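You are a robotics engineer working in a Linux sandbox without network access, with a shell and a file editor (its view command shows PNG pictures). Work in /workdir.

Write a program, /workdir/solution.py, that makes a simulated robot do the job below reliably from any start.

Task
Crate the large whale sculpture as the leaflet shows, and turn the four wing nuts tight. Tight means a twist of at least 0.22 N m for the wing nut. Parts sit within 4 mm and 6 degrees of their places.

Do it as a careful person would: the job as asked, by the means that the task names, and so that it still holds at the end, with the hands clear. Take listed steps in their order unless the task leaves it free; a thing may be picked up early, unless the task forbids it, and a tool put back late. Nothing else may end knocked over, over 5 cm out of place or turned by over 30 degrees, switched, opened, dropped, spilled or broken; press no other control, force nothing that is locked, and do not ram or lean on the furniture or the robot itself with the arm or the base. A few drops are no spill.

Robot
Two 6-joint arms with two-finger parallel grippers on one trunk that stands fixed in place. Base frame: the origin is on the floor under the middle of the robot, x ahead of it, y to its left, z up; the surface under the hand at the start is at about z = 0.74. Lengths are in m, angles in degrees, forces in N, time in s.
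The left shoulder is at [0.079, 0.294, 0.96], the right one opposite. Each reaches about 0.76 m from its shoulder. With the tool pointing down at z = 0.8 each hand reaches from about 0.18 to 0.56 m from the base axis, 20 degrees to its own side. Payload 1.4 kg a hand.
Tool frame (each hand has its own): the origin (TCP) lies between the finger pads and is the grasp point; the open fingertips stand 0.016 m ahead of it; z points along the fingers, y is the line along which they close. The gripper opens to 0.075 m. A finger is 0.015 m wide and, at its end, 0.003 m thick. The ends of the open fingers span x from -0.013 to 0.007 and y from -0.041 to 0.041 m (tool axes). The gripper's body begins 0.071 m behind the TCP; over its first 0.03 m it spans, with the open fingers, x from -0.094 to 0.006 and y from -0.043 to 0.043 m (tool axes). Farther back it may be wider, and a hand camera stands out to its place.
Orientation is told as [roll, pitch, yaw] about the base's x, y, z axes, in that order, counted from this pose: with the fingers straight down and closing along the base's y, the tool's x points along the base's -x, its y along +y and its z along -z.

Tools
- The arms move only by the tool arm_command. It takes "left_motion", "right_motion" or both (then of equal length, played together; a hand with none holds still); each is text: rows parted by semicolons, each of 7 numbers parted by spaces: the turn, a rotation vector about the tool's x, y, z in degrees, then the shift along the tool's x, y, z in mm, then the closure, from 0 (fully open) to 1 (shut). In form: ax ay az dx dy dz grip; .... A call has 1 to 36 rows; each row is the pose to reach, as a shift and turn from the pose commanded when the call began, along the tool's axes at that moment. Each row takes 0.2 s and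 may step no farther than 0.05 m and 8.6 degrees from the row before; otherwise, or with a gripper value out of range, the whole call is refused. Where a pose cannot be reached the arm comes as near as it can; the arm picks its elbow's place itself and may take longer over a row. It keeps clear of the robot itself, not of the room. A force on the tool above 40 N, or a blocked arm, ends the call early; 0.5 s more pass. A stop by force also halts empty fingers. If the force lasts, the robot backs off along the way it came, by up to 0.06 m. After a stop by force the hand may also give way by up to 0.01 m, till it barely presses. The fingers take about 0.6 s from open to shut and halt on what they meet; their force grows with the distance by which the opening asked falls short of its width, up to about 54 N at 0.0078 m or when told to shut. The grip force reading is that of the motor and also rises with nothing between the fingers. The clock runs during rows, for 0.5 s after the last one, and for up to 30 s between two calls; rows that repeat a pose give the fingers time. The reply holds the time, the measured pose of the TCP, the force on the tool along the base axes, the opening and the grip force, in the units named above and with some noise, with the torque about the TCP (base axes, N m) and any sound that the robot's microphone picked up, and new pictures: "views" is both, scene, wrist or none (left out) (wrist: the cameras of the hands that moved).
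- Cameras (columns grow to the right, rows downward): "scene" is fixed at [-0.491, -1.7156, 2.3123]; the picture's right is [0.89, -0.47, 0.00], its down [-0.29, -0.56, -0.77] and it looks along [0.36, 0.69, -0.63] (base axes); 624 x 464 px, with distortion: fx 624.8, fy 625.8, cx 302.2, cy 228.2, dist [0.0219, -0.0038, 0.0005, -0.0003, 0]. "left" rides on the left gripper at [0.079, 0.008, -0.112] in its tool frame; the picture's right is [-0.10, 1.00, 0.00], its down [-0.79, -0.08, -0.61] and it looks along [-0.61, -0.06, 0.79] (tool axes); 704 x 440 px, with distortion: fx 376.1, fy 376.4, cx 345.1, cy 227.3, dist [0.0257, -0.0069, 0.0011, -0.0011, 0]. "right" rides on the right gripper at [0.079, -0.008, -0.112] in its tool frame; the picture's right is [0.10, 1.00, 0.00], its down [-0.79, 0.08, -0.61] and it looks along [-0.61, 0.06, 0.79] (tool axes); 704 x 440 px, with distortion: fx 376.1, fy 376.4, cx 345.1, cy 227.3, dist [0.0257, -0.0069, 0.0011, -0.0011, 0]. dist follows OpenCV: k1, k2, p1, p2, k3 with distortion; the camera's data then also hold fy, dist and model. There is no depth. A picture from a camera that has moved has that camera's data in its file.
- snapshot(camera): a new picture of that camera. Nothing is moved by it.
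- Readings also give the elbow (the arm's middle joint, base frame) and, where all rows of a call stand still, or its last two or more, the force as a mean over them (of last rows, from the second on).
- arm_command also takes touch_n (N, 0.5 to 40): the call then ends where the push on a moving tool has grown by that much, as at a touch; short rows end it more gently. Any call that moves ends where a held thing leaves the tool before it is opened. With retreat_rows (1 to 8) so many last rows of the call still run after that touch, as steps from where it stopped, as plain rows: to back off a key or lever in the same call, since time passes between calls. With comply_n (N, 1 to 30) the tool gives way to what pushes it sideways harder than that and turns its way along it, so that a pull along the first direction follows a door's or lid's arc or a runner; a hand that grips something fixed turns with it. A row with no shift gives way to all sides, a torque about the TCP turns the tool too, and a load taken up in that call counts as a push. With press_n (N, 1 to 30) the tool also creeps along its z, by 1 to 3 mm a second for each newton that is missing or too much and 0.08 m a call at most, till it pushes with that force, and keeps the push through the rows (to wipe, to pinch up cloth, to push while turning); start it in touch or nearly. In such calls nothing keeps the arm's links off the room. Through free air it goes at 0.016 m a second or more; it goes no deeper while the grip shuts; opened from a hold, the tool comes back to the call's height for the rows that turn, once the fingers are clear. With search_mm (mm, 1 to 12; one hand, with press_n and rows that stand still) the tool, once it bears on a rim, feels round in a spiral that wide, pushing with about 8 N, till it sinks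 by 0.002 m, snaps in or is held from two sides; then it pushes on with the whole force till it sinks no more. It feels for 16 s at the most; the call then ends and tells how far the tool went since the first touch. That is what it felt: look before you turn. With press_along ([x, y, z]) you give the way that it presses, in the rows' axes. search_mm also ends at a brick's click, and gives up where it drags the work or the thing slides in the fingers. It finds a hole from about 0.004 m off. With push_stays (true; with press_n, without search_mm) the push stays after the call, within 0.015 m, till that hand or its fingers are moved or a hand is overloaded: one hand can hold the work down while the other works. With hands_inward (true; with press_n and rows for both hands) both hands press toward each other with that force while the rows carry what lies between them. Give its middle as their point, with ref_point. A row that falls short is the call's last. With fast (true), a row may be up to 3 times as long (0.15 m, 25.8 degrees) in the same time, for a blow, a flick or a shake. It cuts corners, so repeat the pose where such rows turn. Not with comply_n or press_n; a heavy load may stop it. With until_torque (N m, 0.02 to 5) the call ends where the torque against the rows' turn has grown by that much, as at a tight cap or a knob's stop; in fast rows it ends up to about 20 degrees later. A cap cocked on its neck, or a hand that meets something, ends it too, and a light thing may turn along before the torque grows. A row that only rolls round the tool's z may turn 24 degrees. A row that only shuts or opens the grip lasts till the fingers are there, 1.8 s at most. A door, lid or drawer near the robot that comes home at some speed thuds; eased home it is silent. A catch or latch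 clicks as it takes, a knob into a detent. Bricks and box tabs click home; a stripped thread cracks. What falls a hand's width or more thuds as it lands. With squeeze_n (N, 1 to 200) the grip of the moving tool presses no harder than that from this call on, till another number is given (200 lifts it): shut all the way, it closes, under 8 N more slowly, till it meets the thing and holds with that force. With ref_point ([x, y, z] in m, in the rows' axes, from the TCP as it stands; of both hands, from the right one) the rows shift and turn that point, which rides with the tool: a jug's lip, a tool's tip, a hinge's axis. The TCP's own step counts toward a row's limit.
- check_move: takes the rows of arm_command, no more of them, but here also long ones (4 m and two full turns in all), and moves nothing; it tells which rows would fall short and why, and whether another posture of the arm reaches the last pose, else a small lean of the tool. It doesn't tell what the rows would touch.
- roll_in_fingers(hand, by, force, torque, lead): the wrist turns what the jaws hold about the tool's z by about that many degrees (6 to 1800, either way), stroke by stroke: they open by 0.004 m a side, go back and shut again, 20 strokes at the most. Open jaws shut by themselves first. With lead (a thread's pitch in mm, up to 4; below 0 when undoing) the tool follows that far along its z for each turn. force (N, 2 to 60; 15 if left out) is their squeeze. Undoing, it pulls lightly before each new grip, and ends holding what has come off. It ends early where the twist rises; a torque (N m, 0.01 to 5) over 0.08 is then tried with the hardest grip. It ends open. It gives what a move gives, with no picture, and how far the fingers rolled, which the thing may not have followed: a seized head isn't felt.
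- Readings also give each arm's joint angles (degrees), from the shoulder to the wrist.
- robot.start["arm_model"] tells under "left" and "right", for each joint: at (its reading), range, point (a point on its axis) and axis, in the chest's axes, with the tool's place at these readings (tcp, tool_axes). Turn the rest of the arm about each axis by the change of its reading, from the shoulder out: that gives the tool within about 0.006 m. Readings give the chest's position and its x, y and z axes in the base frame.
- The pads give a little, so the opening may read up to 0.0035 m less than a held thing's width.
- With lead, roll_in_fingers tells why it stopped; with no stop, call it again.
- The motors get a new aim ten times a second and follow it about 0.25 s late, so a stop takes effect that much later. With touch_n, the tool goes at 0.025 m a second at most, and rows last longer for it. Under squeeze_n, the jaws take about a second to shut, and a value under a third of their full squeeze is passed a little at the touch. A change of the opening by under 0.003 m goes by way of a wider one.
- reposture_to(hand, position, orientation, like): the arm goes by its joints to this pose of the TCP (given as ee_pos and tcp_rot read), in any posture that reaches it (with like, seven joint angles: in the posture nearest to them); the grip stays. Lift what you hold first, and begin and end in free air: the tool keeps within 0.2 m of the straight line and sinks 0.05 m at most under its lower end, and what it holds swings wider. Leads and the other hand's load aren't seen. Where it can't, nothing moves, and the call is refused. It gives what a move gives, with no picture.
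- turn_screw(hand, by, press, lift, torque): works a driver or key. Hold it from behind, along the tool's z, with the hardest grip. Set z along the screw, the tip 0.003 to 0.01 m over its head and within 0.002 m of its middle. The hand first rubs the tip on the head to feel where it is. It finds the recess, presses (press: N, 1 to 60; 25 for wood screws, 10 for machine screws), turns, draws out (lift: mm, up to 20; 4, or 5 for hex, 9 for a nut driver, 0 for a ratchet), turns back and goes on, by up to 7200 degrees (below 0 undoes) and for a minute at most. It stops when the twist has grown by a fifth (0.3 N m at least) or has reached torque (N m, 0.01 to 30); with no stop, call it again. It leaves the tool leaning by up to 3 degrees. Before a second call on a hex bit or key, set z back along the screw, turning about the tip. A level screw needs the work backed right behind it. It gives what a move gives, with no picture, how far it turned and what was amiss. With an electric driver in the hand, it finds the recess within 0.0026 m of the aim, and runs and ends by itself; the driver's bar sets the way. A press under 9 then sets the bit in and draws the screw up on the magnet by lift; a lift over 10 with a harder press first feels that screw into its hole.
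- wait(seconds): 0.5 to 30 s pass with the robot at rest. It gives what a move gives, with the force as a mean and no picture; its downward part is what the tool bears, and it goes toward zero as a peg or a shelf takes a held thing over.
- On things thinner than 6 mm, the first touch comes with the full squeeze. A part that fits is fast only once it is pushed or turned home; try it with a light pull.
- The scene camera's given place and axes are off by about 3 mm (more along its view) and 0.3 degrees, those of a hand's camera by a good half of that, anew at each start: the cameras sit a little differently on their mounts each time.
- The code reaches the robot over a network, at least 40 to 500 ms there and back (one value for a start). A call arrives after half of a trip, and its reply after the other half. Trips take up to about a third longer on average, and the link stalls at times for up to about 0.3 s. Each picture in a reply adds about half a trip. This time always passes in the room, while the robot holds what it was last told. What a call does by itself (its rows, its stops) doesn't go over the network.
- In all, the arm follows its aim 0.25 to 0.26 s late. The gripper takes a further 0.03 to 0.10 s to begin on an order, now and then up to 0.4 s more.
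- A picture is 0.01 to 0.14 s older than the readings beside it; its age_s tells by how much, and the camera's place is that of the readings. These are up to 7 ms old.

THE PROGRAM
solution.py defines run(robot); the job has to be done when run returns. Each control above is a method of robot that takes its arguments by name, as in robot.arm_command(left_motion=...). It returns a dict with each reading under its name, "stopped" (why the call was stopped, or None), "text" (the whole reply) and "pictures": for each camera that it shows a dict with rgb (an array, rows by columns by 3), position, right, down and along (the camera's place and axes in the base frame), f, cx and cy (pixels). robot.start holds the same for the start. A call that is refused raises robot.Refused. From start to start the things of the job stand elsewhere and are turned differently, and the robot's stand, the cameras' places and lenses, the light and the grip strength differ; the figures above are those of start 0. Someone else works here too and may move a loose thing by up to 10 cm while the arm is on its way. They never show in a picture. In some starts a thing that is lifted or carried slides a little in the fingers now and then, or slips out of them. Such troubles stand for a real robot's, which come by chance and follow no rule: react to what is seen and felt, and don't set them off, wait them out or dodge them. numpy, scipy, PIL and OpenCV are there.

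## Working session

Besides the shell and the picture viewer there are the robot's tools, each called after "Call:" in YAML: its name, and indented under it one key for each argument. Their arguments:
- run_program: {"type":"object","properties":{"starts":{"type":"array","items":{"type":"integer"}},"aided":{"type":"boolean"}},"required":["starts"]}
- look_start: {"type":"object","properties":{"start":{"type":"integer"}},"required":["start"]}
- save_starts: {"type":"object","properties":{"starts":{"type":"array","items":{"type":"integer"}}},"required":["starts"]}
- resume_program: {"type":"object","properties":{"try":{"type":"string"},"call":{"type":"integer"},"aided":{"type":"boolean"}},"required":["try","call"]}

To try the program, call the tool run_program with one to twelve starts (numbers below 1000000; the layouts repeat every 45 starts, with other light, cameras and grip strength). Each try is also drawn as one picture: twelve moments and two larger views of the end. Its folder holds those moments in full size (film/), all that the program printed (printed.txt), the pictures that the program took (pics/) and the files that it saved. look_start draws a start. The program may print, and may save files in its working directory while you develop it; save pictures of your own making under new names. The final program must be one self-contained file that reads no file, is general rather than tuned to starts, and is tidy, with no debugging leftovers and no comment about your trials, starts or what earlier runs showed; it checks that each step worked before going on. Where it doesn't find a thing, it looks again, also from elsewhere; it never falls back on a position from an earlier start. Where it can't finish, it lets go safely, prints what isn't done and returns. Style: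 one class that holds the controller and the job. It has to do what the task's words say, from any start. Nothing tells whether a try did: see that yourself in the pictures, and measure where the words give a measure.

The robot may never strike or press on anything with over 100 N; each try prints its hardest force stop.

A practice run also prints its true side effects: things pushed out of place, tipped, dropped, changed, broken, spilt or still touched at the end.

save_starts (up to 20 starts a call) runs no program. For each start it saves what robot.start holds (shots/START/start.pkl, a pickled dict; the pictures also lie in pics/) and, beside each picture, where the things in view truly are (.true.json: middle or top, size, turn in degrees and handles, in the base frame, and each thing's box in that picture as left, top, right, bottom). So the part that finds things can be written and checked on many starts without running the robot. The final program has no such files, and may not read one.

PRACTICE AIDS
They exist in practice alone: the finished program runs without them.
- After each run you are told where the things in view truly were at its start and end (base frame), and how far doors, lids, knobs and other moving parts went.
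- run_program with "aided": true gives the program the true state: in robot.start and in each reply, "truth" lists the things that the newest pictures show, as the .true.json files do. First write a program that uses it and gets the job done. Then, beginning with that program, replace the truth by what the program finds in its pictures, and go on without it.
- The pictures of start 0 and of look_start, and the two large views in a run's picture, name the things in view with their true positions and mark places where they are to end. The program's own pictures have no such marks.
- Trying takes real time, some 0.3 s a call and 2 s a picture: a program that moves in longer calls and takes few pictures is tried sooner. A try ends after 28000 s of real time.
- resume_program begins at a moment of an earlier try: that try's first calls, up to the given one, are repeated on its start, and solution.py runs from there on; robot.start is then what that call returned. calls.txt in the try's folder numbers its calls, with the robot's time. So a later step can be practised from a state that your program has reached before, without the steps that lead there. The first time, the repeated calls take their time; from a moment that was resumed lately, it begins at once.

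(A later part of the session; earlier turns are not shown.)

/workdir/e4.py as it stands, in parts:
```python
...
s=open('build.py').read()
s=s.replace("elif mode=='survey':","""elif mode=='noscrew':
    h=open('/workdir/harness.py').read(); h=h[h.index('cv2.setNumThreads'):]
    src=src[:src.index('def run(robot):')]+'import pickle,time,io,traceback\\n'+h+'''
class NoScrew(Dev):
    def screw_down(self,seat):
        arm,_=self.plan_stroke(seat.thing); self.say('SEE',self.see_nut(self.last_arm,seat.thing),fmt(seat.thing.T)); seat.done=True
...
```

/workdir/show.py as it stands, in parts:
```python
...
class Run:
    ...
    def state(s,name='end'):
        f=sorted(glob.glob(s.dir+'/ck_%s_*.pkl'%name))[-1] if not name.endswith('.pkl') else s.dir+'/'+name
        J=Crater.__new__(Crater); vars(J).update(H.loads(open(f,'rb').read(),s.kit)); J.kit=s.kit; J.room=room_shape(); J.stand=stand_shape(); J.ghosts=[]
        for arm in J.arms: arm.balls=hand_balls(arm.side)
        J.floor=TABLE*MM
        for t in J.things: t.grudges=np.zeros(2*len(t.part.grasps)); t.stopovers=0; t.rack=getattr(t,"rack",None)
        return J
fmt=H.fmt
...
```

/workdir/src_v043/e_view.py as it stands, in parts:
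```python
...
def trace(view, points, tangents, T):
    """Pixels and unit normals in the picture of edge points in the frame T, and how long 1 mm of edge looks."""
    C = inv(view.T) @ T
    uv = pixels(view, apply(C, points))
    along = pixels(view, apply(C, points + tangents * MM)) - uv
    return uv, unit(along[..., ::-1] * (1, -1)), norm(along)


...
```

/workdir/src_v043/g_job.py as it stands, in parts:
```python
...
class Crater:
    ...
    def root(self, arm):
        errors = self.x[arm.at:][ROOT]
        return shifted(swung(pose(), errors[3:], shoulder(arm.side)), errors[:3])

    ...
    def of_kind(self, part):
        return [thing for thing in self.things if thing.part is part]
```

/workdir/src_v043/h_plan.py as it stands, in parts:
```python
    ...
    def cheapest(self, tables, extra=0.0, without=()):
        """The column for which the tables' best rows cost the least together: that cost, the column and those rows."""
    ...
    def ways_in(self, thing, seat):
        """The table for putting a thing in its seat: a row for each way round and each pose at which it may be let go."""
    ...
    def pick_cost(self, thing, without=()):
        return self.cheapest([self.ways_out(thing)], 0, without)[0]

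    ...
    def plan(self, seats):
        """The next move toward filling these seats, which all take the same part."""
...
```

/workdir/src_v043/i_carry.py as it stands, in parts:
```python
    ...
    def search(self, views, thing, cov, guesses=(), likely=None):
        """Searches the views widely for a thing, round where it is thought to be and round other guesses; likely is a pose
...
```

```bash
cd /workdir; cat src/d_*.py
```

```text
# ---------------------------------------------------------------- the kit (millimetres)

TABLE = -25.7
RODS = [(x, y) for x in (63, -63) for y in (118, -118)]
ROD_TOP = 111.5
SLOTS = (22.0, -64.0)
SUNK = -4.8                 # the floor of the slots and sockets
POST_TOP = SUNK + 95
LID_TOP = POST_TOP + 9.5
RACK_FLOOR = 6.0
NUT_TRAVEL = (106.9, 100.7)  # the height of a nut's foot where the thread starts, and on the lid
PITCH = 1.0


def base_shape():
    """The plate with its sockets, slots and rods, and the four corner stops round it."""
    plate = rectangle(168, 278)
    pieces = prism(plate, -11, 0) + block(plate, TABLE, SUNK)
    top = [(-29.5, 29.5, 30.6, 139), (-29.5, 29.5, -55.4, 13.4), (-29.5, 29.5, -139, -72.6)]
    for s in (1, -1):
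        top += [(29.5 * s, 48.4 * s, -139, 139), (29.5 * s, 84 * s, -103.4, 103.4), (77.6 * s, 84 * s, -139, 139),
                (-84, 84, 132.6 * s, 139 * s)]
    for x0, x1, y0, y1 in top:
        pieces += block([(x, y) for x in (x0, x1) for y in (y0, y1)], -11, 0)
    for x, y in RODS:
        pieces += pocket(rectangle(29.2, 29.2, x, y), -SUNK) + block(circle(2.7, x, y, 6), SUNK, ROD_TOP)
        pieces += tube((x, y, 0, 2.8), (x, y, 85, 2.8)) + tube((x, y, 88, 2.95), (x, y, 109, 2.95))
        pieces += rim(circle(2.2, x, y, 6), ROD_TOP, hollow=True)
        pieces += block(rectangle(43, 50, 81.5 * np.sign(x), 120 * np.sign(y)), TABLE, -14)
    for y in SLOTS:
        pieces += pocket(rectangle(59, 17.2, 0, y), -SUNK)
    return make_shape(pieces, 3.5)


def post_shape():
    """Its grooves face +x and +y."""
    a, g, d = 14, 4.5, 7.5
    section = [(-a, -a), (a, -a), (a, -g), (d, -g), (d, g), (a, g), (a, a), (g, a), (g, d), (-g, d), (-g, a), (-a, a)]
    pieces = prism(section, 0, 95, 1.0) + rim(circle(3.5), 95, 1, True) + rim(circle(3.5), 0, -1, True)
    for x0, y0, x1, y1 in ((-a, -a, d, d), (0, -a, a, -g), (-a, 0, -g, a), (g, g, a, a)):
        pieces += block([(x0, y0), (x1, y0), (x1, y1), (x0, y1)], 0.5, 94.5)
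    return make_shape(pieces, 2.5)


def cradle_shape():
    half = [(28.7, 0.3), (28.7, 35.3), (22.6, 35.3), (4.5, 20.8)]
    pieces = prism(half + [(-x, z) for x, z in half[::-1]], -7.8, 7.8) + block(rectangle(58, 21, 0, 10.5), -8, 8)
    for s in (1, -1):
        pieces += block([(4.5 * s, 0), (29 * s, 0), (29 * s, 35.5), (22.6 * s, 35.5), (4.5 * s, 21)], -8, 8)
    return make_shape(stood_up(pieces), 2.0)


def slat_pieces(length):
    a, e = length / 2, length / 2 - 13.8
    half = [(e, 4.5), (e, 0.3), (a, 0.3), (a, 43.7), (e, 43.7), (e, 39.5)]
    pieces = prism(half + [(-x, z) for x, z in half[::-1]], -4, 4) + block(rectangle(length, 35, 0, 22), -4, 4)
    for s in (1, -1):
        pieces += block(rectangle(a - e, 44, s * (a + e) / 2, 22), -4, 4)
    return stood_up(pieces)


def rack_places():
    return [flat(0, 34 * (k - 1.5), RACK_FLOOR) for k in range(4)]


def rack_shape(length, places):
    """A rack with slats at these places."""
    pieces = prism(rectangle(length, 136), 0, 16.5) + block(rectangle(length, 136), 0, 16.2)
    for place in places:
        pieces += moved(slat_pieces(length), place)
    return make_shape(pieces, 4.0)


def lid_shape():
    top, bar = LID_TOP - POST_TOP, rectangle(21.2, 130)
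    pieces = prism(rectangle(272, 162), 0, top) + prism(bar, top, 30.5) + block(bar, top, 31)
    pieces += block(rectangle(272, 40), 0, top)
    for s in (1, -1):
        pieces += rim(rectangle(192, 21, 0, 30.5 * s), top, hollow=True)
        pieces += block(rectangle(272, 40, 0, 61 * s), 0, top) + block(rectangle(40, 162, 116 * s), 0, top)
        for r in (1, -1):
            pieces += rim(circle(3.85, 118 * s, 63 * r, 8), top, hollow=True)
    return make_shape(pieces, 4.0)


def nut_shape():
    wing = np.array([(7.6, 2.5), (13.2, 4.8), (17.8, 11), (17.5, 16.3), (14.6, 18.3), (9.3, 16.1), (6.5, 9)])
    pieces = tube((0, 0, 0.5, 7.9), (0, 0, 8.3, 7.8)) + block(circle(7.7, n=10), 0, 8.8) + rim(circle(3.4), 8.8, hollow=True)
    pieces += rim(circle(7.7, n=16), 8.8) + rim(circle(7.8, n=16), 0, -1) + rim(circle(3.4), 0, -1, True)
    for yaw in (0, 180):
        pieces += moved(stood_up(prism(wing, -1.7, 1.7) + block(wing, -1.8, 1.8)), flat(0, 0, 0, yaw))
    return make_shape(pieces, 1.5)


def whale_shape():
    """Its head points along +x."""
    wide = 1.11
    body = [(-54, 28.8, 3.5), (-44, 24.6, 5.5), (-32, 21.2, 8.5), (-18, 20, 12.2), (0, 20.6, 16.8), (20, 20.1, 19.7),
            (40, 20.2, 19.9), (54, 19, 18.9), (66, 17.7, 14.4), (74, 17.6, 10), (79, 18, 5.8)]
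    fins = [[(50.7, 23, 12.1), (43.9, 35.6, 8.2), (33.6, 42.8, 6), (9.2, 51.2, 2.3), (20.2, 36.2, 4.2), (30.5, 22, 12.7)],
            [(-51.8, 5, 28.1), (-62.5, 22.2, 30.3), (-80.6, 38, 33.2), (-76.3, 18.8, 31.7), (-70.5, 0, 31.6)]]
    pieces = tube(*[(x, 0, z, r) for x, z, r in body])
    rings = [[(x, y * wide, z + up) for y, up in circle(0.95 * r, n=10)] for x, z, r in [*body[::2], (83, 18, 2)]]
    for a, b in zip(rings, rings[1:]):
        pieces += solid(a + b)
    for fin in fins:
        for s in (1, -1):
            points = np.array(fin, float) * (1, s, 1)
            pieces += [piece for a, b in zip(points, points[1:]) for piece in edge(a, b, EZ, -EZ)]
            pieces += solid(np.vstack([points + 0.3 * EZ, points - 0.3 * EZ]))
    return make_shape(pieces, 3.0, wide)


def grounded(shape, R):
    """The pose with the turn R in which a shape lies on the origin."""
    return pose(-np.r_[(R @ shape.middle)[:2], (np.vstack(shape.corners) @ R.T)[:, 2].min()], R)


def leaning(part):
    """Poses in which a part may rest that has come down on something else."""
    step = np.clip(14 * MM / norm(part.shape.half), 7 * DEG, 12 * DEG)
    return [grounded(part.shape, turn(unit([*axis, 0]) * k * step) @ rest[:3, :3])
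            for rest in part.rests[:3] for k in (1, 2, 3) for axis in circle(1, n=2 + 4 * k)]


def hold(point, axis, width, cost, depth=5.0, rough=False, across=None, skew=(90, 90, 90), span=45):
    """A way to pinch a part: the point lies between the pads, depth ahead of the TCP and across it along the tool's x,
    and the fingers close along axis. They may come to it askew by so many degrees about the part's axes, and then open
    wider by span for each radian. A rough hold will do for fetching the part but not for fitting it."""
    return Record(point=np.array(point, float), axis=unit(axis), width=width, cost=cost, rough=rough, skew=np.radians(skew),
                  span=span, pad=np.array([depth / 4 - 4 if across is None else across, 0, depth]))


def make_part(name, shape, colour, holds=(), twins=(), lying=(), period=180, guises=(0,), skews=(), weight=0.0,
              snug=(0.7, 0.7, 0.6, 1.2, 1.2, 1.2), deck=None):
    """twins: axes of half turns that leave it the same; lying: turns that bring it to its other ways of resting;
    guises: yaws at which it looks much the same; skews: turns that the closing fingers may give it;
    snug: how near to its seat it comes to rest, in millimetres and degrees; deck: the height of a face that things may lie on."""
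    rests = [pose()] + [grounded(shape, Rotation.from_euler("xyz", angles, degrees=True).as_matrix()) for angles in lying]
    grasps = []
    for h in holds:
        middles, radii = spread_hand(hand_balls(0), (h.width + 3) * MM)
        for y in (h.axis, -h.axis):
            z = turn(np.outer(np.arange(0, 360, 6) * DEG, y)) @ unit(np.cross(y, np.cross(y, EZ if abs(y[2]) < 0.9 else EY)))
            R = np.stack([np.cross(y, z), np.broadcast_to(y, z.shape), z], -1)
            G = pose((h.point - R @ h.pad) * MM, R)
            clear = (distance(shape, apply(G, middles)) > radii).all(1)
            grasps += [(T, h.point * MM, h.width * MM, h.cost, h.rough, h.skew, h.span * MM) for T in G[clear]]
    grasps, pinches, widths, costs, rough, most_skew, spans = map(np.array, zip(*grasps)) if grasps else [()] * 7
    return Record(name=name, shape=shape, colour=colour, rests=rests, period=period * DEG, weight=weight,
                  twins=[pose()] + [swung(pose(), unit(axis) * np.pi, shape.middle) for axis in twins],
                  guises=[flat(0, 0, 0, yaw) for yaw in guises], grasps=grasps, pinches=pinches, widths=widths, costs=costs,
                  rough=rough, deck=deck, snug=np.array(snug), most_skew=most_skew, spans=spans,
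                  skews=[np.zeros(3)] + [np.array(skew) * sign * DEG for skew in skews for sign in (1, -1)])


def make_kit():
    kit = Record(base=make_part("base", base_shape(), "wood", deck=0.0))
    kit.cradle = make_part(
        "cradle", cradle_shape(), "grey", twins=[EZ], lying=[(90, 0, 0), (0, 90, 0), (180, 0, 0)],
        skews=[EZ * 12, EZ * 24, EZ * 36, EZ * 48, EX * 15, EX * 30, (20, 0, 20), (20, 0, -20), (15, 0, 36), (15, 0, -36)],
        holds=[hold((0, 0, 14), EY, 16, 0), *[hold((x, 0, 22), EY, 16, 0.4) for x in (17, -17)],
               hold((0, 0, 24), EX, 58, 0.5, 5, True, skew=(0, 0, 12)), hold((0, 0, 29), EX, 58, 2, 11, True, skew=(0, 0, 12)),
               *[hold((x, 0, 28), EY, 16, 1, 11, True) for x in (24, -24)],
               *[hold((x, 0, 32), EY, 16, 3, 13.5, True, across) for x in (26, -26) for across in (3, -2)]])
    kit.whale = make_part(
        "whale", whale_shape(), "red", period=360, weight=1.0, lying=[(180, 0, 0)], skews=[EZ * 12, EZ * 24],
        snug=(1.5, 1, 1, 3, 3, 1.5),
        holds=[*[hold((x, 0, 23), turn(EX * roll) @ EY, 44, abs(x - 24) / 20 + 4 * abs(roll))
                 for x in (14, 24, 34) for roll in (0, 0.2, -0.2, 0.4, -0.4)],
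               *[hold((-26, 0, 21), turn(EX * roll) @ EY, 25, 3, 8, True) for roll in (0, 0.4, -0.4, 0.6, -0.6, 0.8, -0.8)]])
    kit.post = make_part(
        "post", post_shape(), "wood", period=360, guises=(0, 90, 180, 270), twins=[(1, 1, 0)], weight=0.4,
        lying=[(90, 0, 0), (-90, 0, 0)], skews=[EZ * 12, EZ * 24, *[axis * angle for axis in (EX, EY) for angle in (15, 33, 48)]],
        holds=[hold((0, 0, z), axis, 28, abs(z - 47.5) / 80 + (depth > 5), depth) for axis in (EX, EY)
               for z, depth in ((7, 10), (12, 5), (30, 5), (47.5, 5), (65, 5), (83, 5), (88, 10))])
    kit.racks = {}
    for name, length, along in (("long", 220, (0, 25, -25, 50, -50, 70, -70)), ("short", 110, (0, 14, -14, 28, -28))):
        setattr(kit, name, make_part(
            name + " slat", make_shape(slat_pieces(length), 3.0), "wood", twins=[EZ, EX, EY], lying=[(90, 0, 0)],
            weight=length / 500, snug=(0.7, 0.7, 0.6, 1.5, 0.4, 0.4),
            holds=[*[hold((x, 0, z), EY, 8, (x / 40) ** 2, 6) for x in along for z in (30, 14)],
                   *[hold((x, 0, 22), EZ, 35, 1, 13, True) for x in along[:5]]]))
        kit.racks[name] = [make_part(name + " rack", rack_shape(length, places), "wood", deck=16.5) for places in (rack_places(), ())]
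    kit.lid = make_part(
        "lid", lid_shape(), "wood", twins=[EZ], weight=2.0, skews=[EY * 6, EY * 12], snug=(0.7, 0.7, 0.6, 0.3, 0.3, 0.4),
        deck=LID_TOP - POST_TOP,
        holds=[hold((0, y, z), EX, 21, abs(y) / 10 + (z - 23) / 6) for y in (0, 12, -12) for z in (23, 26)])
    kit.nut = make_part(
        "nut", nut_shape(), "grey", twins=[EZ], snug=(0.6, 0.6, 1, 2, 2, 10),
        lying=[(90, 0, 0), (90, 15, 0), (90, -15, 0), (122, 0, 0)],
        skews=[EZ * 15, EZ * 30, EZ * 45, *[(roll, 0, yaw) for roll in (15, 30, 42) for yaw in (0, 20, -20, 40, -40)]],
        holds=[hold((0, 0, 6), EY, 16, 0, 11.5, skew=(0, 0, 45)), hold((0, 0, 6), EY, 16, 0.7, 12.7, across=3.2, skew=(0, 0, 45)),
               hold((0, 0, 13), EX, 35.6, 1.5, 9, skew=(0, 0, 15), span=10),
               *[hold((14.5 * s, 0, 13.5), EY, 3.6, 2, 12, True, skew=(42, 0, 40), span=5) for s in (1, -1)],
               *[hold((13 * s, 0, 12), (-0.75 * s, 0, 0.66), 11, 6, 13, True, skew=(0, 0, 20), span=0) for s in (1, -1)]])
    return kit


def make_steps(kit):
    """The leaflet's steps, each a list of seats. rise: how far above its seat a part meets the crate;
    releases: from how far above its seat, and at what lean, the part may be left to slide home."""
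    def seat(part, x, y, z, yaw, mouth, releases=((0, 0),)):
        return Record(part=part, T=flat(x, y, z, yaw), rise=(mouth - z) * MM, releases=np.array(releases) * (MM, DEG),
                      slant=(8 if part is kit.whale else 3.8 if part is kit.cradle else 5.5) * DEG, thing=None, done=False, foreseen=False)

    def slats(z):
        most = POST_TOP - 15 - z
        releases = [(drop, 0) for drop in np.linspace(0, most, 3 if z else 5)]
        releases += [(most + more, lean * s) for more, lean in ((0, 3.5), (3, 5.5)) for s in (1, -1)]
        return ([seat(kit.long, x, 0, z, 90, POST_TOP, releases) for x in (63, -63)]
                + [seat(kit.short, 0, y, z, 0, POST_TOP, releases) for y in (118, -118)])

    return {"cradles": [seat(kit.cradle, 0, y, SUNK, 0, 0) for y in SLOTS],
            "whale": [seat(kit.whale, 0, 0, 15, -90, 32)],
            "posts": [seat(kit.post, x, y, SUNK, yaw, ROD_TOP) for (x, y), yaw in zip(RODS, (180, 90, 270, 0))],
            "lower slats": slats(0), "upper slats": slats(44),
            "lid": [seat(kit.lid, 0, 0, POST_TOP, 90, ROD_TOP)],
            "wing nuts": [seat(kit.nut, x, y, NUT_TRAVEL[0], 0, ROD_TOP) for x, y in RODS]}


def stand_shape():
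    """The robot's own platform, the arms' feet and the mast, in the robot's frame."""
    pieces = block(rectangle(300, 846, 13), 785, 878) + block(circle(60, -60, n=6), 878, 1600)
    for y in (300, -300):
        pieces += block(circle(70, 55, y, 8), 878, 1020)
    return make_shape(pieces, 10.0)


def room_shape():
    """What stands round the work: the wall on the left and the leaflet with the box beside it."""
    leaflet = solid([(x, y, z) for y in (-260, 270) for x, z in ((252, TABLE), (397, 235), (480, TABLE))])
    return make_shape(leaflet + block(rectangle(1500, 100, 0, 650), -300, 900)
                      + block(rectangle(200, 340, 420, 430), TABLE, 90), 10.0)


PLATFORM_EDGE = np.array([0.163, 0, 0.878])
PLATE_POINTS = np.array([(x, y, 0) for x in (-70, -25, 25, 70) for y in (-125, -80, -25, 45, 90, 125)]) * MM
```

```bash
cd /workdir; ls runs/043_start173 | head -50; head -c 1500 runs/043_start173/calls.txt; echo; grep -h "bottom" runs/04[013]_*/trace.txt | head -5; cat build.py; cat harness.py | head -120
```

```text
calls.txt
ck_crad_115.pkl
ck_crad_77.pkl
ck_crad_92.pkl
ck_end_293.pkl
ck_post_224.pkl
ck_post_251.pkl
ck_post_275.pkl
ck_post_279.pkl
ck_post_281.pkl
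ck_post_282.pkl
ck_post_284.pkl
ck_post_286.pkl
ck_post_288.pkl
ck_post_290.pkl
ck_post_292.pkl
ck_survey_55.pkl
ck_whal_125.pkl
ck_whal_139.pkl
ck_whal_178.pkl
ck_whal_200.pkl
film
film.png
log.pkl
pics
printed.txt
solution.py
trace.txt
1 2.8 s arm_command
2 5.6 s arm_command
3 6.6 s arm_command
4 11.5 s arm_command
5 14.5 s arm_command
6 15.5 s arm_command
7 20.3 s arm_command
8 21.3 s arm_command
9 25.1 s arm_command
10 26.0 s arm_command
11 29.9 s arm_command
12 33.1 s arm_command
13 34.1 s arm_command
14 36.9 s arm_command
15 37.9 s arm_command
16 41.0 s arm_command
17 43.4 s arm_command
18 44.4 s arm_command
19 46.9 s arm_command
20 47.8 s arm_command
21 51.3 s arm_command
22 52.3 s arm_command
23 57.9 s arm_command
24 58.8 s arm_command
25 62.4 s arm_command
26 63.4 s arm_command
27 96.1 s arm_command
28 99.2 s arm_command
29 100.2 s arm_command
30 107.3 s arm_command
31 108.9 s arm_command
32 109.9 s arm_command
33 117.0 s arm_command
34 118.0 s arm_command
35 140.4 s arm_command
36 141.4 s arm_command
37 145.3 s arm_command
38 148.3 s arm_command
39 149.2 s arm_command
40 153.2 s arm_command
41 154.2 s arm_command
42 177.9 s arm_command
43 178.8 s arm_command
44 181.6 s arm_command
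45 182.5 s arm_command
46 210.0 s arm_command
47 211.0 s arm_command
48 214.4 s arm_command
49 215.3 s arm_command
50 246.4 s arm_command
51 247.4 s arm_command
52 250.9 s arm_command
53 254.5 s arm_command
54 255.5 s arm_command
55 256.6 s arm_command
56 290.3 s arm_command
57 291.3 s arm_command
58 294.2 s arm_command
59 295.2 s arm_command
60 297.2 s arm_command
61 298.2 s arm_command
62 299.2 s arm_command
63 300.3 s arm_command
64 301.6 s arm_command
65 302.6 s arm_command
66 308.1 s arm_command
67 313.3 s arm_command
[43 111] bottom [-0.6  0.1  0.3] [-0.2  0.1 -0. ] F [2. 0. 4.] w 15.2
[66 157] bottom [-0.5  0.3  0.4] [ 0.  -0.1  0.1] F [ 1.  1. -1.] w 15.3
[113 252] bottom [-0.6  1.3  2.1] [ 0.1  0.2 -0.2] F [ 2. -0.  3.] w 42.7
[140 302] bottom [-1.2  0.3  0.7] [-0.1  0.2  0.1] F [-2.  1.  2.] w 27.7
[164 347] bottom [0.9 0.8 0.1] [ 0.3  0.  -0.3] F [-2. -2.  0.] w 27.4
import sys,glob
src=''.join(open(f).read() for f in sorted(glob.glob('/workdir/src/*.py')))
mode=sys.argv[1]
if mode=='dev':
    h=open('/workdir/harness.py').read(); h=h[h.index('cv2.setNumThreads'):]
    src=src[:src.index('def run(robot):')]+'import pickle,time,io,traceback\n'+h+'\ndef run(robot):\n    J=Dev(robot); guarded(J,J.do_job)\n'
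elif mode=='noscrew':
    h=open('/workdir/harness.py').read(); h=h[h.index('cv2.setNumThreads'):]
    src=src[:src.index('def run(robot):')]+'import pickle,time,io,traceback\n'+h+'''
class NoScrew(Dev):
    def screw_down(self,seat):
        arm,_=self.plan_stroke(seat.thing); self.say('SEE',self.see_nut(self.last_arm,seat.thing),fmt(seat.thing.T)); seat.done=True
    def start_thread(self,arm,*a):
        self.last_arm=None; Dev.start_thread(self,arm,*a); self.last_arm=arm
def run(robot):
    J=NoScrew(robot); guarded(J,J.do_job)
'''
elif mode=='survey':
    h=open('/workdir/harness.py').read(); h=h[h.index('cv2.setNumThreads'):]
    src=src[:src.index('def run(robot):')]+'import pickle,time,io,traceback\n'+h+'\ndef run(robot):\n    J=Dev(robot); guarded(J,J.survey); print([t.part.name for t in J.things if t.lost])\n'
elif mode=='resume':
    src='''import sys
sys.path.insert(0,'/workdir')
from harness import *
def run(robot):
    J=Dev(robot,resume='/workdir/runs/%s')
    def job():
        %s
    guarded(J,job)
'''%(sys.argv[2],sys.argv[3] if len(sys.argv)>3 else 'J.survey=lambda:None; J.do_job()')
open('/workdir/solution.py','w').write(src)
import glob,pickle,sys,time,json,os,io,traceback
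os.environ.setdefault('OMP_NUM_THREADS','1');os.environ.setdefault('OPENBLAS_NUM_THREADS','1')
_src=''.join(open(_f).read() for _f in sorted(glob.glob('/workdir/src/*.py')))
import linecache; linecache.cache['all.py']=(len(_src),None,_src.splitlines(True),'all.py')
exec(compile(_src,'all.py','exec'))
cv2.setNumThreads(1)
np.set_printoptions(precision=2,suppress=True,linewidth=200)
U6=np.repeat([MM,DEG],3)
def parts_of(kit):
    d={p.name:p for p in vars(kit).values() if isinstance(p,Record)}
    for n,(a,b) in kit.racks.items(): d[n+' rack']=a; d[n+' rack empty']=b
    return d
def dumps(obj,kit):
    ids={id(p):n for n,p in parts_of(kit).items()}
    f=io.BytesIO(); P=pickle.Pickler(f); P.persistent_id=lambda o:ids.get(id(o)) if isinstance(o,Record) else None; P.dump(obj); return f.getvalue()
def loads(b,kit):
    P=pickle.Unpickler(io.BytesIO(b)); d=parts_of(kit); P.persistent_load=lambda n:d[n]; return P.load()
def fmt(T): return '(%.1f %.1f %.1f|%s)'%(*(T[:3,3]/MM),' '.join('%.1f'%a for a in Rotation.from_matrix(T[:3,:3]).as_euler('xyz',degrees=True)))
def tilt(T): return np.degrees(np.arccos(-T[2,2]))
def describe(p):
    G=p.thing.part.grasps[p.grasp]; sk=norm(offset(G,p.reach)[3:])/DEG
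    s='%s%.0f'%(p.arm.name[0],tilt(p.thing.T@p.reach))+('s%.0f'%sk if sk>1 else '')+('R' if p.thing.part.rough[p.grasp] else '')
    if p.meeting is not None: s+='><%.0f,%.0f'%(tilt(p.meeting@G),tilt(p.meeting@p.thing.part.grasps[p.second])); G=p.thing.part.grasps[p.second]
    if p.seat: s+='/%.0f'%tilt(p.seat.T@p.end.way@G)+('v%.0f'%(p.end.drop/MM) if p.end.drop else '')+('L' if p.end.lean else '')
    else: s+='*'
    return s+':%.1f'%p.cost
WALL=85*60
SKIP=('survey','robot','kit','room','stand','log','shots','last_view','out','t0')
class Dev(Crater):
    def __init__(self,robot,resume=None):
        self.log=[];self.shots=[];self.last_view=None;self.n=0;self.clock=0;self.out=open('trace.txt','a');self.t0=time.time()
        if resume is None: Crater.__init__(self,robot); return
        self.robot,self.kit,self.room,self.stand=robot,make_kit(),room_shape(),stand_shape()
        vars(self).update(loads(open(resume,'rb').read(),self.kit))
        for arm in self.arms: arm.lookouts=lookouts(arm.side); arm.balls=hand_balls(arm.side)
        new=make_steps(self.kit); self.ghosts=[]; self.floor=TABLE*MM
        for t in self.things: t.grudges=np.zeros(2*len(t.part.grasps)); t.stopovers=0; t.rack=getattr(t,"rack",None)
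        for name,seats in self.steps.items():
            for a,b in zip(seats,new[name]): vars(a).update(vars(b),thing=a.thing,done=getattr(a,'done',bool(a.thing)))
        print('resumed',resume,self.clock,robot.start['clock'])
    def say(self,*a,show=False):
        s='[%d %.0f] '%(self.n,self.clock)+' '.join(str(x) for x in a); self.out.write(s+'\n'); self.out.flush()
        if show: print(s)
    def flush_view(self):
        v=self.last_view
        if v is not None:
            self.shots.append(dict(n=v.n,arm=v.arm.name,T=self.tool(v.arm)@v.arm.mount,mount=v.arm.mount,q=v.q,width=v.arm.width,prior=v.prior,T0=v.T0,tag=getattr(v,'tag',''),
                things=[(t.part,self.where(t)) for t in self.things],free=np.packbits(v.free)[::1].tobytes() if False else cv2.imencode('.png',v.free)[1]))
            self.last_view=None
    def call(self,control,**a):
        self.flush_view()
        if time.time()-self.t0>WALL: raise ValueError('wall limit')
        r=Crater.call(self,control,**a); self.n+=1; self.clock=r['clock']
        self.log.append((self.n,control,a,{k:v for k,v in r.items() if k!='pictures'},[self.tool(x) for x in self.arms],[x.aim for x in self.arms]))
        if r.get('stopped'): self.say('STOPPED',control,r['stopped'])
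        if 'out of reach' in r['text']: self.say('SHORT',[l for l in r['text'].split('\n') if 'out of reach' in l])
        if 'sound' in r['text'].lower(): self.say('SOUND',[l for l in r['text'].split('\n') if 'sound' in l.lower()])
        return r
    def picture(self,arm):
        v=Crater.picture(self,arm); v.n=self.n; v.prior=[self.where(t) for t in self.things]; v.T0=v.T; v.q=arm.q; self.last_view=v; return v
    def track(self,view,thing,*a,**k):
        T0=inv(self.tool(view.arm))@self.where(thing); f=Crater.track(self,view,thing,*a,**k)
        if f.seen: self.say('  track',view.arm.name,thing.part.name,'ok' if f.found else 'NO','share %.2f seen %.0f sur %.0f'%(f.share,f.seen,getattr(f,'surprise',0)),offset(T0,inv(self.tool(view.arm))@self.where(thing))/U6)
        return f
    def detect(self,views,part,*a,**k):
        t=time.process_time(); F=Crater.detect(self,views,part,*a,**k)
        self.say('detect',part.name,'%.1fs'%(time.process_time()-t),*['\n      %s share %.2f merit %.0f lead %.0f'%(fmt(f.T),f.share,f.merit,f.lead) for f in F]); return F
    def note(self,arm,tag,miss):
        self.say(tag,*(miss/MM).round(1),'F',arm.force.round(0),'w %.1f'%(arm.width/MM))
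    def settle(self,arm,goal,within,*a,**k):
        n=self.n; m=Crater.settle(self,arm,goal,within,*a,**k); self.say('settle %.2f in %d'%(m/MM,self.n-n)); return m
    def carry(self,m):
        self.say('MOVE',m.thing.part.name,fmt(m.thing.T),describe(m),'pinch',m.thing.part.pinches[m.grasp]/MM,'to',fmt(m.seat.T if m.seat else m.spot))
        Crater.carry(self,m)
    def advance(self,seats):
        try: Crater.advance(self,seats)
        except Exception as e: self.say('TROUBLE',repr(e),traceback.extract_tb(e.__traceback__)[-2].name); raise
        finally: self.checkpoint(seats[0].part.name[:4])
    def survey(self):
        Crater.survey(self); self.checkpoint('survey')
    def search(self,views,thing,*a,**k):
        T0=self.where(thing); r=Crater.search(self,views,thing,*a,**k); self.say('  search',thing.part.name,r,offset(T0,self.where(thing))/U6); return r
    def plan_stroke(self,nut):
        arm,tools=Crater.plan_stroke(self,nut); self.say('STROKE',arm.name,fmt(nut.T),5*len(tools)-5,'tilt %.0f'%np.degrees(np.arccos(-tools[0][2,2]))); return arm,tools
    def claim(self,arm,thing,k):
        Crater.claim(self,arm,thing,k); self.say('grip w %.1f'%(arm.width/MM))
    def checkpoint(self,name):
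        self.flush_view()
        open('ck_%s_%d.pkl'%(name,self.n),'wb').write(dumps({k:v for k,v in vars(self).items() if k not in SKIP},self.kit)); self.save()
    def save(self):
        self.flush_view()
        open('log.pkl','wb').write(dumps((self.log,self.shots),self.kit))
def guarded(J,f):
    try: f()
    except Exception as e:
        J.say(traceback.format_exc()); print(traceback.format_exc()[-300:])
    J.checkpoint('end'); J.say('end cpu %.0f wall %.0f'%(time.process_time(),time.time()-J.t0),show=True)
```

```bash
cd /workdir; cat ed.py; cat show.py | head -70; cat runs/043_start173/printed.txt | tail -30; grep -h -o "stopped.\{0,90\}" runs/04*/calls.txt | cut -c1-70 | sed 's/[0-9.]\+/N/g' | sort | uniq -c | sort -rn | head
```

```text
def sub(f,a,b):
    f=f if '/' in f or f.endswith('.py') else __import__('glob').glob('/workdir/src/%s*'%f)[0]
    s=open(f).read(); assert s.count(a)==1,(f,a[:80],s.count(a)); open(f,'w').write(s.replace(a,b))
def cut(f,start,end,new):
    f=f if '/' in f or f.endswith('.py') else __import__('glob').glob('/workdir/src/%s*'%f)[0]
    s=open(f).read(); assert s.count(start)==1,(start,s.count(start)); i=s.index(start); j=s.index(end,i+len(start)) if end else len(s); open(f,'w').write(s[:i]+new+s[j:])
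from dev import *
import harness as H
class Run:
    def __init__(s,name,kit=None):
        s.dir='/workdir/runs/'+name; s.kit=kit or make_kit(); s.log,s.shots=H.loads(open(s.dir+'/log.pkl','rb').read(),s.kit)
    def view(s,sh):
        if isinstance(sh,int): sh=[x for x in s.shots if x['n']==sh][0]
        N=[e[0] for e in s.log if 'views' in e[2]]; F=sorted(glob.glob(s.dir+'/pics/*.png'),key=lambda f:int(f.split('/')[-1].split('_')[0]))[-len(N):]
        f=F[N.index(sh['n'])][:-4]; assert f.endswith(sh['arm'])
        p=json.load(open(f+'.json')); p=p.get('camera',p)
        p['rgb']=cv2.imread(f+'.png')[...,::-1]; p.setdefault('f',p.get('fx'))
        v=make_view(p); v.T=sh['T']; v.free=cv2.imdecode(sh['free'],0); v.sh=sh; v.rgb=p['rgb']; v.items=[(pt.shape,T) for pt,T in sh['things']]; v.arm=Record(mat=None)
        return v
    def state(s,name='end'):
        f=sorted(glob.glob(s.dir+'/ck_%s_*.pkl'%name))[-1] if not name.endswith('.pkl') else s.dir+'/'+name
        J=Crater.__new__(Crater); vars(J).update(H.loads(open(f,'rb').read(),s.kit)); J.kit=s.kit; J.room=room_shape(); J.stand=stand_shape(); J.ghosts=[]
        for arm in J.arms: arm.balls=hand_balls(arm.side)
        J.floor=TABLE*MM
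        for t in J.things: t.grudges=np.zeros(2*len(t.part.grasps)); t.stopovers=0; t.rack=getattr(t,"rack",None)
        return J
fmt=H.fmt
if __name__=='__main__':
    # show.py run n1,n2,.. [cols] [scale] [crop x0,y0,x1,y1] [raw]
    R=Run(sys.argv[1]); a=sys.argv[2]
    ns=[x['n'] for x in R.shots if int(a.split('-')[0])<=x['n']<=int(a.split('-')[1])] if '-' in a else [int(x) for x in a.split(',')]
    cols=int(sys.argv[3]) if len(sys.argv)>3 else 3; sc=float(sys.argv[4]) if len(sys.argv)>4 else 0.7
    crop=[int(x) for x in sys.argv[5].split(',')] if len(sys.argv)>5 and ',' in sys.argv[5] else None
    ims=[]
    for n in ns:
        v=R.view(n); ims.append(draw(v,[] if 'raw' in sys.argv else v.items,max(sc,1),crop,rgb=v.rgb,mask='mask' in sys.argv))
    sheet(ims,'/workdir/tmp/a.png',cols,min(sc,1),ns)
whale: the hand met something on its way to the whale
whale: the whale sits askew in the fingers
posts: no hand can bring a post to its place
posts: the right arm was stopped on its way: it fell short
posts: the right arm was stopped on its way: it fell short
posts: the right arm was stopped on its way: stopped in row 5 (right hand): the arm was blocked; the commanded pose is now the measured one
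posts: the right arm was stopped on its way: it fell short
posts: the right arm was stopped on its way: it fell short
posts: the right arm was stopped on its way: it fell short
posts: the right arm was stopped on its way: it fell short
posts: the right arm was stopped on its way: it fell short
Giving up: the posts could not be put right
Not done: posts, lower slats, upper slats, lid, wing nuts
[293 776] end cpu 231 wall 1534
```

```bash
cd /workdir; grep -h "STOPPED" runs/04*/trace.txt | cut -d' ' -f3- | sed 's/[0-9.]\+/N/g' | cut -c1-220 | sort | uniq -c | sort -rn | head; python - <<'E'
import re,glob
rows=[]
for f in sorted(glob.glob('runs/04[013]_*/trace.txt')):
    cur=None
    for l in open(f):
        m=re.search(r'MOVE (\w+( slat)?)',l)
        if m: cur=m.group(1)
        m=re.search(r'\] bottom \[(.*?)\] \[(.*?)\] F \[(.*?)\]',l)
        if m:
            a=[float(x) for x in m.group(1).split()];F=[float(x) for x in m.group(3).split()]
            rows.append((f[5:17],cur,a,F,l[:12]))
from collections import Counter
print(Counter(r[1] for r in rows))
for r in rows:
    if max(abs(x) for x in r[2])>5: print(r)
E
sed -n '/\[251/,/\[276/p' runs/043_start173/trace.txt | grep -v "track" | cut -c1-200
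```

```text
     44 STOPPED arm_command stopped in row N (left hand): the held thing left the tool; the commanded pose is now the measured one
     18 STOPPED arm_command stopped in row N (right hand): the held thing left the tool; the commanded pose is now the measured one
      6 STOPPED arm_command stopped in row N (right hand): the force on the tool passed its limit at N N (the readings are from after the stop); the commanded pose is now the measured one
      2 STOPPED arm_command stopped in row N (right hand): the torque grew by the amount asked; the commanded pose is now the measured one
      1 STOPPED arm_command stopped in row N (right hand): the arm was blocked; the commanded pose is now the measured one
      1 STOPPED arm_command stopped in row N (left hand): the arm was blocked; the commanded pose is now the measured one
Counter({'post': 123, 'long slat': 120, 'short slat': 117, 'nut': 113, 'cradle': 70, 'whale': 33, 'lid': 28})
('040_start114', 'nut', [6.6, -1.4, 5.4], [1.0, 1.0, 2.0], '[503 1032] b')
('040_start114', 'nut', [-1.1, 0.4, 5.9], [2.0, 1.0, 5.0], '[630 1270] b')
('040_start115', 'post', [-0.5, -10.0, 8.3], [-4.0, -1.0, 0.0], '[183 396] bo')
('040_start115', 'nut', [-1.0, -7.1, 4.9], [-0.0, -0.0, 3.0], '[790 1647] b')
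('040_start120', 'nut', [-0.1, -0.6, 7.2], [-5.0, -2.0, 3.0], '[524 1127] b')
('040_start120', 'nut', [4.8, -3.0, 6.0], [1.0, 0.0, 4.0], '[794 1642] b')
('040_start122', 'post', [-1.0, -1.2, 5.2], [-5.0, -1.0, 3.0], '[145 315] bo')
('040_start123', 'nut', [-0.2, 3.0, 5.8], [2.0, -2.0, 6.0], '[785 1646] b')
('040_start125', 'short slat', [-0.1, 0.3, -6.2], [-1.0, -0.0, 4.0], '[375 878] bo')
('040_start125', 'nut', [6.6, 0.4, 4.8], [0.0, 0.0, 4.0], '[525 1232] b')
('040_start125', 'nut', [-6.3, 3.3, 5.7], [1.0, -0.0, 4.0], '[596 1464] b')
('040_start125', 'nut', [-4.1, -0.6, 5.2], [-3.0, -3.0, 2.0], '[637 1555] b')
('041_start132', 'post', [-0.8, -37.9, 89.6], [-8.0, -9.0, 20.0], '[146 341] bo')
('041_start160', 'post', [1.3, -78.2, 87.2], [-2.0, -0.0, 14.0], '[179 401] bo')
('041_start165', 'long slat', [0.7, -0.8, -6.4], [0.0, -0.0, 0.0], '[351 756] bo')
('043_start153', 'whale', [1.9, 2.5, 7.2], [1.0, -1.0, -2.0], '[138 302] bo')
('043_start153', 'post', [4.6, -66.3, 86.5], [-4.0, -2.0, 16.0], '[173 369] bo')
('043_start173', 'post', [-54.4, 2.6, 85.6], [-8.0, -4.0, 24.0], '[271 733] bo')
('043_start205', 'post', [-35.2, -3.9, 32.6], [3.0, 1.0, 3.0], '[219 439] bo')
[251 690] search ['0.93/239', '0.93/239'] F [-1.  1. -1.] w 0.0
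[251 690]   search post True [-0.47  0.15 -1.72  0.19  0.32 -0.03]
[251 690] left [0.6 0.1 0.2] [-0.1 -0.1 57.3] F [ 1.  0. -1.] w 35.3
[251 690] MOVE post (205.8 -78.9 -26.8|0.1 0.0 -133.8) r48/48:0.3 pinch [ 0.   0.  47.5] to (-63.0 118.0 -4.8|0.0 0.0 -90.0)
[255 699] settle 1.81 in 0
[256 701] settle 0.62 in 0
[257 702] grip w 27.3
[264 718] peck [ 0.   2.8 14. ] [ 0.   2.9 14.1] F [-0. -1.  0.] w 27.3
[270 727] peck [  1.4  -1.2 -10.7] [  1.4  -1.3 -10.2] F [1. 1. 1.] w 27.2
[271 733] bottom [-54.4   2.6  85.6] [ 1.3 15.9  5.3] F [-8. -4. 24.] w 27.2
[272 734] STOPPED arm_command stopped in row 1 (right hand): the force on the tool passed its limit at 40 N (the readings are from after the stop); the commanded pose is now the measured one
[275 738] search ['0.91/216', '0.91/216'] F [0. 0. 0.] w 0.0
[275 738]   search post True [ 41.52   1.29 -33.66   0.58 -10.53  -5.31]
[275 738] left [0.3 0.2 0.3] [-0.  -0.4 57.3] F [ 0.  0. -1.] w 35.9
[275 738] TROUBLE LookupError('no hand can bring a post to its place') advance
[279 752] TROUBLE RuntimeError('the right arm was stopped on its way: it fell short') scan
[281 755] TROUBLE RuntimeError('the right arm was stopped on its way: it fell short') scan
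[282 757] STOPPED arm_command stopped in row 5 (right hand): the arm was blocked; the commanded pose is now the measured one
[282 757] TROUBLE RuntimeError('the right arm was stopped on its way: stopped in row 5 (right hand): the arm was blocked; the commanded pose is now the measured one') scan
[284 760] TROUBLE RuntimeError('the right arm was stopped on its way: it fell short') scan
[286 763] TROUBLE RuntimeError('the right arm was stopped on its way: it fell short') scan
[288 766] TROUBLE RuntimeError('the right arm was stopped on its way: it fell short') scan
[290 769] TROUBLE RuntimeError('the right arm was stopped on its way: it fell short') scan
[292 772] TROUBLE RuntimeError('the right arm was stopped on its way: it fell short') scan
[293 776] end cpu 231 wall 1534
```

```bash
cd /workdir; cat > q.py <<'E'
from show import *
R=Run('043_start173')
for ck in ('ck_post_251.pkl','ck_post_275.pkl'):
    J=R.state(ck)
    seats=[s for s in J.steps['posts'] if not s.done]
    print(ck,[fmt(s.T) for s in seats],[(fmt(t.T),t.lost,bool(t.seat)) for t in J.of_kind(J.kit.post)])
    print(' root',fmt(J.root(J.left)),fmt(J.root(J.right)))
    for t in J.of_kind(J.kit.post):
        if not t.seat: print(' pick',J.pick_cost(t),[J.cheapest([J.ways_in(t,s)])[0] for s in seats])
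    m=J.plan(seats); print(m.cost)
E
time python q.py
```

```text
ck_post_251.pkl ['(-63.0 118.0 -4.8|0.0 0.0 -90.0)', '(-63.0 -118.0 -4.8|0.0 0.0 0.0)'] [('(63.6 -117.8 -4.7|0.0 -0.1 90.0)', False, True), ('(205.8 -78.9 -26.8|0.1 0.0 -133.8)', False, False), ('(63.6 118.1 -4.6|-0.1 0.1 -180.0)', False, True), ('(295.1 -138.4 -18.2|-83.9 -21.9 3.9)', False, False)]
 root (-441.4 171.2 -770.0|0.2 -0.9 0.1) (-460.7 161.2 -765.1|-0.1 -0.6 -0.0)
 pick 0.16569103860913115 [np.float64(0.12842758726130288), np.float64(0.02667566723894943)]
 pick inf [np.float64(0.12842758726130288), np.float64(0.02667566723894943)]
0.33112573542970225
ck_post_275.pkl ['(-63.0 -118.0 -4.8|0.0 0.0 0.0)'] [('(63.6 -117.8 -4.7|0.0 -0.1 90.0)', False, True), ('(-63.0 118.3 -4.5|-0.4 0.0 -92.3)', False, True), ('(63.3 118.1 -4.5|-0.1 -0.2 179.6)', False, True), ('(295.1 -138.4 -18.2|-83.9 -21.9 3.9)', True, False)]
 root (-440.8 171.5 -769.3|0.2 -0.9 0.1) (-460.3 161.2 -765.0|-0.1 -0.6 -0.0)
 pick inf [np.float64(0.026721660431814787)]
inf
real	0m4.208s
user	0m3.186s
sys	0m0.403s
```

```bash
cd /workdir; grep -n "detect post\|MOVE\|TROUBLE" -A0 runs/043_start173/trace.txt | cut -c1-170 | head -40; grep -A5 "detect post" runs/043_start173/trace.txt | cut -c1-120 | head -40; for r in 041_start132 041_start160 043_start153 043_start205; do echo $r; grep -B4 -A3 "bottom \[[^]]* [38][0-9]\.[0-9]\]" runs/$r/trace.txt | grep -v track | cut -c1-150; grep "MOVE post" runs/$r/trace.txt | cut -c1-170; done
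```

```text
19:[26 63] detect post 7.4s 
--
23:[26 63] detect post 10.2s 
--
52:[55 257] MOVE cradle (-0.2 -204.4 -25.2|-0.0 -0.1 37.6) r0/0:0.9 pinch [-17.   0.  22.] to (0.0 22.0 -4.8|0.0 0.0 0.0)
--
82:[77 331] MOVE cradle (123.3 54.2 -26.3|-0.0 0.0 87.5) r36R*:5.4 pinch [ 0.  0. 24.] to (-5.0 -220.0 -25.7|0.0 0.0 165.0)
--
95:[92 362] MOVE cradle (-5.7 -221.4 -25.3|0.0 0.0 164.5) r12/12:1.2 pinch [17.  0. 22.] to (0.0 -64.0 -4.8|0.0 0.0 0.0)
--
123:[115 404] MOVE whale (186.0 215.2 -26.3|-0.2 -0.1 89.0) l23*:10.0 pinch [34.  0. 23.] to (70.0 405.0 -25.7|0.0 0.0 30.0)
--
131:[125 427] TROUBLE RuntimeError('the hand met something on its way to the whale') carry
--
139:[131 441] MOVE whale (189.3 210.4 -26.3|-0.6 -0.6 91.7) l35R*:10.4 pinch [-26.   0.  21.] to (70.0 405.0 -25.7|0.0 0.0 30.0)
--
149:[139 458] TROUBLE RuntimeError('the whale sits askew in the fingers') carry
--
157:[147 477] MOVE whale (46.8 428.8 -25.7|0.2 -0.1 59.1) l43/43:3.3 pinch [14.  0. 23.] to (0.0 0.0 15.0|0.0 0.0 -90.0)
--
197:[178 547] MOVE whale (1.0 -6.5 13.9|1.8 -6.0 -89.8) r2/6:0.0 pinch [24.  0. 23.] to (0.0 0.0 15.0|0.0 0.0 -90.0)
--
221:[200 584] MOVE post (-105.8 -223.2 -25.8|0.2 -0.0 94.3) r18/18:0.5 pinch [ 0.  0. 65.] to (63.0 -118.0 -4.8|0.0 0.0 90.0)
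--
252:[224 634] MOVE post (166.4 30.0 -26.5|-0.2 -0.2 60.8) r54/54:1.8 pinch [ 0.  0. 83.] to (63.0 118.0 -4.8|0.0 0.0 180.0)
--
284:[251 690] MOVE post (205.8 -78.9 -26.8|0.1 0.0 -133.8) r48/48:0.3 pinch [ 0.   0.  47.5] to (-63.0 118.0 -4.8|0.0 0.0 -90.0)
--
326:[275 738] TROUBLE LookupError('no hand can bring a post to its place') advance
327:[279 752] TROUBLE RuntimeError('the right arm was stopped on its way: it fell short') scan
328:[281 755] TROUBLE RuntimeError('the right arm was stopped on its way: it fell short') scan
--
330:[282 757] TROUBLE RuntimeError('the right arm was stopped on its way: stopped in row 5 (right hand): the arm was blocked; the commanded pose is now the measured one')
331:[284 760] TROUBLE RuntimeError('the right arm was stopped on its way: it fell short') scan
332:[286 763] TROUBLE RuntimeError('the right arm was stopped on its way: it fell short') scan
333:[288 766] TROUBLE RuntimeError('the right arm was stopped on its way: it fell short') scan
334:[290 769] TROUBLE RuntimeError('the right arm was stopped on its way: it fell short') scan
335:[292 772] TROUBLE RuntimeError('the right arm was stopped on its way: it fell short') scan
[26 63] detect post 7.4s 
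      (-105.1 -223.1 -25.7|0.2 -0.0 94.9) share 0.96 merit 214 lead 71 
      (205.8 -78.9 -26.8|0.1 0.0 -133.8) share 0.89 merit 141 lead 69 
      (166.4 30.0 -26.5|-0.2 -0.2 60.8) share 0.83 merit 125 lead 47
[26 63] detect post 10.2s 
      (295.1 -138.4 -18.2|-83.9 -21.9 3.9) share 0.79 merit 44 lead 1
[26 63] detect cradle 1.4s 
      (123.3 54.2 -26.3|-0.0 0.0 87.5) share 0.94 merit 108 lead 108 
      (-0.2 -204.4 -25.2|-0.0 -0.1 37.6) share 0.92 merit 90 lead 90
[26 63] detect nut 3.6s 
041_start132
[145 334] peck [ 0.9  0.7 -3.7] [ 0.9  0.8 -3.8] F [1. 1. 1.] w 27.4
[146 341] bottom [ -0.8 -37.9  89.6] [-11.    0.5   2.2] F [-8. -9. 20.] w 27.4
[99 230] MOVE post (79.5 -168.8 -25.7|0.1 0.2 91.8) r36/36:0.3 pinch [ 0.   0.  47.5] to (63.0 -118.0 -4.8|0.0 0.0 90.0)
[125 292] MOVE post (-99.5 -183.8 -26.2|-0.0 -0.2 149.5) r42/42:0.3 pinch [ 0.   0.  47.5] to (63.0 118.0 -4.8|0.0 0.0 180.0)
[150 345] MOVE post (72.8 -274.9 -26.0|0.2 -0.1 -174.3) r18/18:0.1 pinch [ 0.   0.  47.5] to (-63.0 -118.0 -4.8|0.0 0.0 0.0)
[175 396] MOVE post (207.1 -241.0 -25.9|0.2 0.0 179.6) r42/42:0.3 pinch [ 0.   0.  47.5] to (-63.0 118.0 -4.8|0.0 0.0 -90.0)
041_start160
[178 394] peck [ 0.4  0.9 -4.8] [ 0.4  0.9 -4.8] F [2. 0. 1.] w 27.4
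[179 401] bottom [  1.3 -78.2  87.2] [-17.1  -0.5  -0.5] F [-2. -0. 14.] w 27.4
[183 406] search ['0.97/260', '0.97/260'] F [-1.  1. -0.] w 0.1
[47 124] MOVE post (129.9 103.7 -25.5|-0.1 -0.0 84.1) r60s12*:9.1 pinch [ 0.  0. 65.] to (-155.0 -45.1 -26.2|-0.0 -0.0 -32.9)
[156 349] MOVE post (-171.6 -302.6 -26.5|0.1 -0.0 41.7) r24/24:0.9 pinch [ 0.  0. 65.] to (63.0 -118.0 -4.8|0.0 0.0 90.0)
[183 406] MOVE post (-70.8 -176.8 -25.8|0.0 0.1 -122.1) r42/42:2.6 pinch [ 0.  0. 83.] to (63.0 118.0 -4.8|0.0 0.0 180.0)
[207 458] MOVE post (-156.2 -43.8 -26.0|-0.1 -0.0 -32.2) r36/36:0.2 pinch [ 0.   0.  47.5] to (-63.0 -118.0 -4.8|0.0 0.0 0.0)
[231 507] MOVE post (202.1 -118.0 -25.6|0.0 -0.1 -81.8) r54s12/54:2.6 pinch [ 0.   0.  47.5] to (-63.0 118.0 -4.8|0.0 0.0 -90.0)
043_start153
[172 363] peck [ 0.3  1.  -4.7] [ 0.3  1.  -4.6] F [1. 1. 0.] w 27.5
[173 369] bottom [  4.6 -66.3  86.5] [-15.2  -1.4  -0.8] F [-4. -2. 16.] w 27.5
[177 374] search ['0.95/227', '0.95/227'] F [-0.  1.  0.] w 0.0
[142 307] MOVE post (17.6 -188.3 -25.6|-0.2 -0.1 61.8) r24/24:0.5 pinch [ 0.  0. 65.] to (63.0 -118.0 -4.8|0.0 0.0 90.0)
[177 374] MOVE post (-103.8 -194.8 -25.6|-0.1 0.1 125.5) r66s12/66:3.3 pinch [ 0.  0. 65.] to (63.0 118.0 -4.8|0.0 0.0 180.0)
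[205 432] MOVE post (206.1 -235.9 -25.8|0.0 0.1 169.1) r42/42:0.3 pinch [ 0.   0.  47.5] to (-63.0 118.0 -4.8|0.0 0.0 -90.0)
[231 482] MOVE post (-132.3 -109.8 -26.1|0.1 0.0 -77.8) r36/36:0.3 pinch [ 0.   0.  47.5] to (-63.0 -118.0 -4.8|0.0 0.0 0.0)
043_start205
[218 433] peck [ 1.5  0.  -4.5] [ 1.5  0.1 -4.5] F [-1. -1. -0.] w 27.1
[219 439] bottom [-35.2  -3.9  32.6] [-1.4  7.4 -1.7] F [3. 1. 3.] w 27.1
[51 115] MOVE post (128.2 103.4 -26.0|-0.0 -0.3 84.5) r60s12*:9.0 pinch [ 0.  0. 65.] to (-134.9 -220.2 -26.1|0.0 -0.3 -62.5)
[170 342] MOVE post (-172.2 -301.4 -26.3|-0.1 -0.1 41.7) r24/24:0.8 pinch [ 0.  0. 65.] to (63.0 -118.0 -4.8|0.0 0.0 90.0)
[196 394] MOVE post (-69.5 -177.3 -25.8|0.1 0.0 -122.0) r42/42:2.5 pinch [ 0.  0. 83.] to (63.0 118.0 -4.8|0.0 0.0 180.0)
[223 443] MOVE post (-133.4 -222.0 -26.1|0.0 -0.2 -63.6) r36/36:0.2 pinch [ 0.   0.  47.5] to (-63.0 -118.0 -4.8|0.0 0.0 0.0)
[248 488] MOVE post (203.4 -115.9 -26.2|0.1 0.1 -81.6) r54s12/54:2.5 pinch [ 0.   0.  47.5] to (-63.0 118.0 -4.8|0.0 0.0 -90.0)
```

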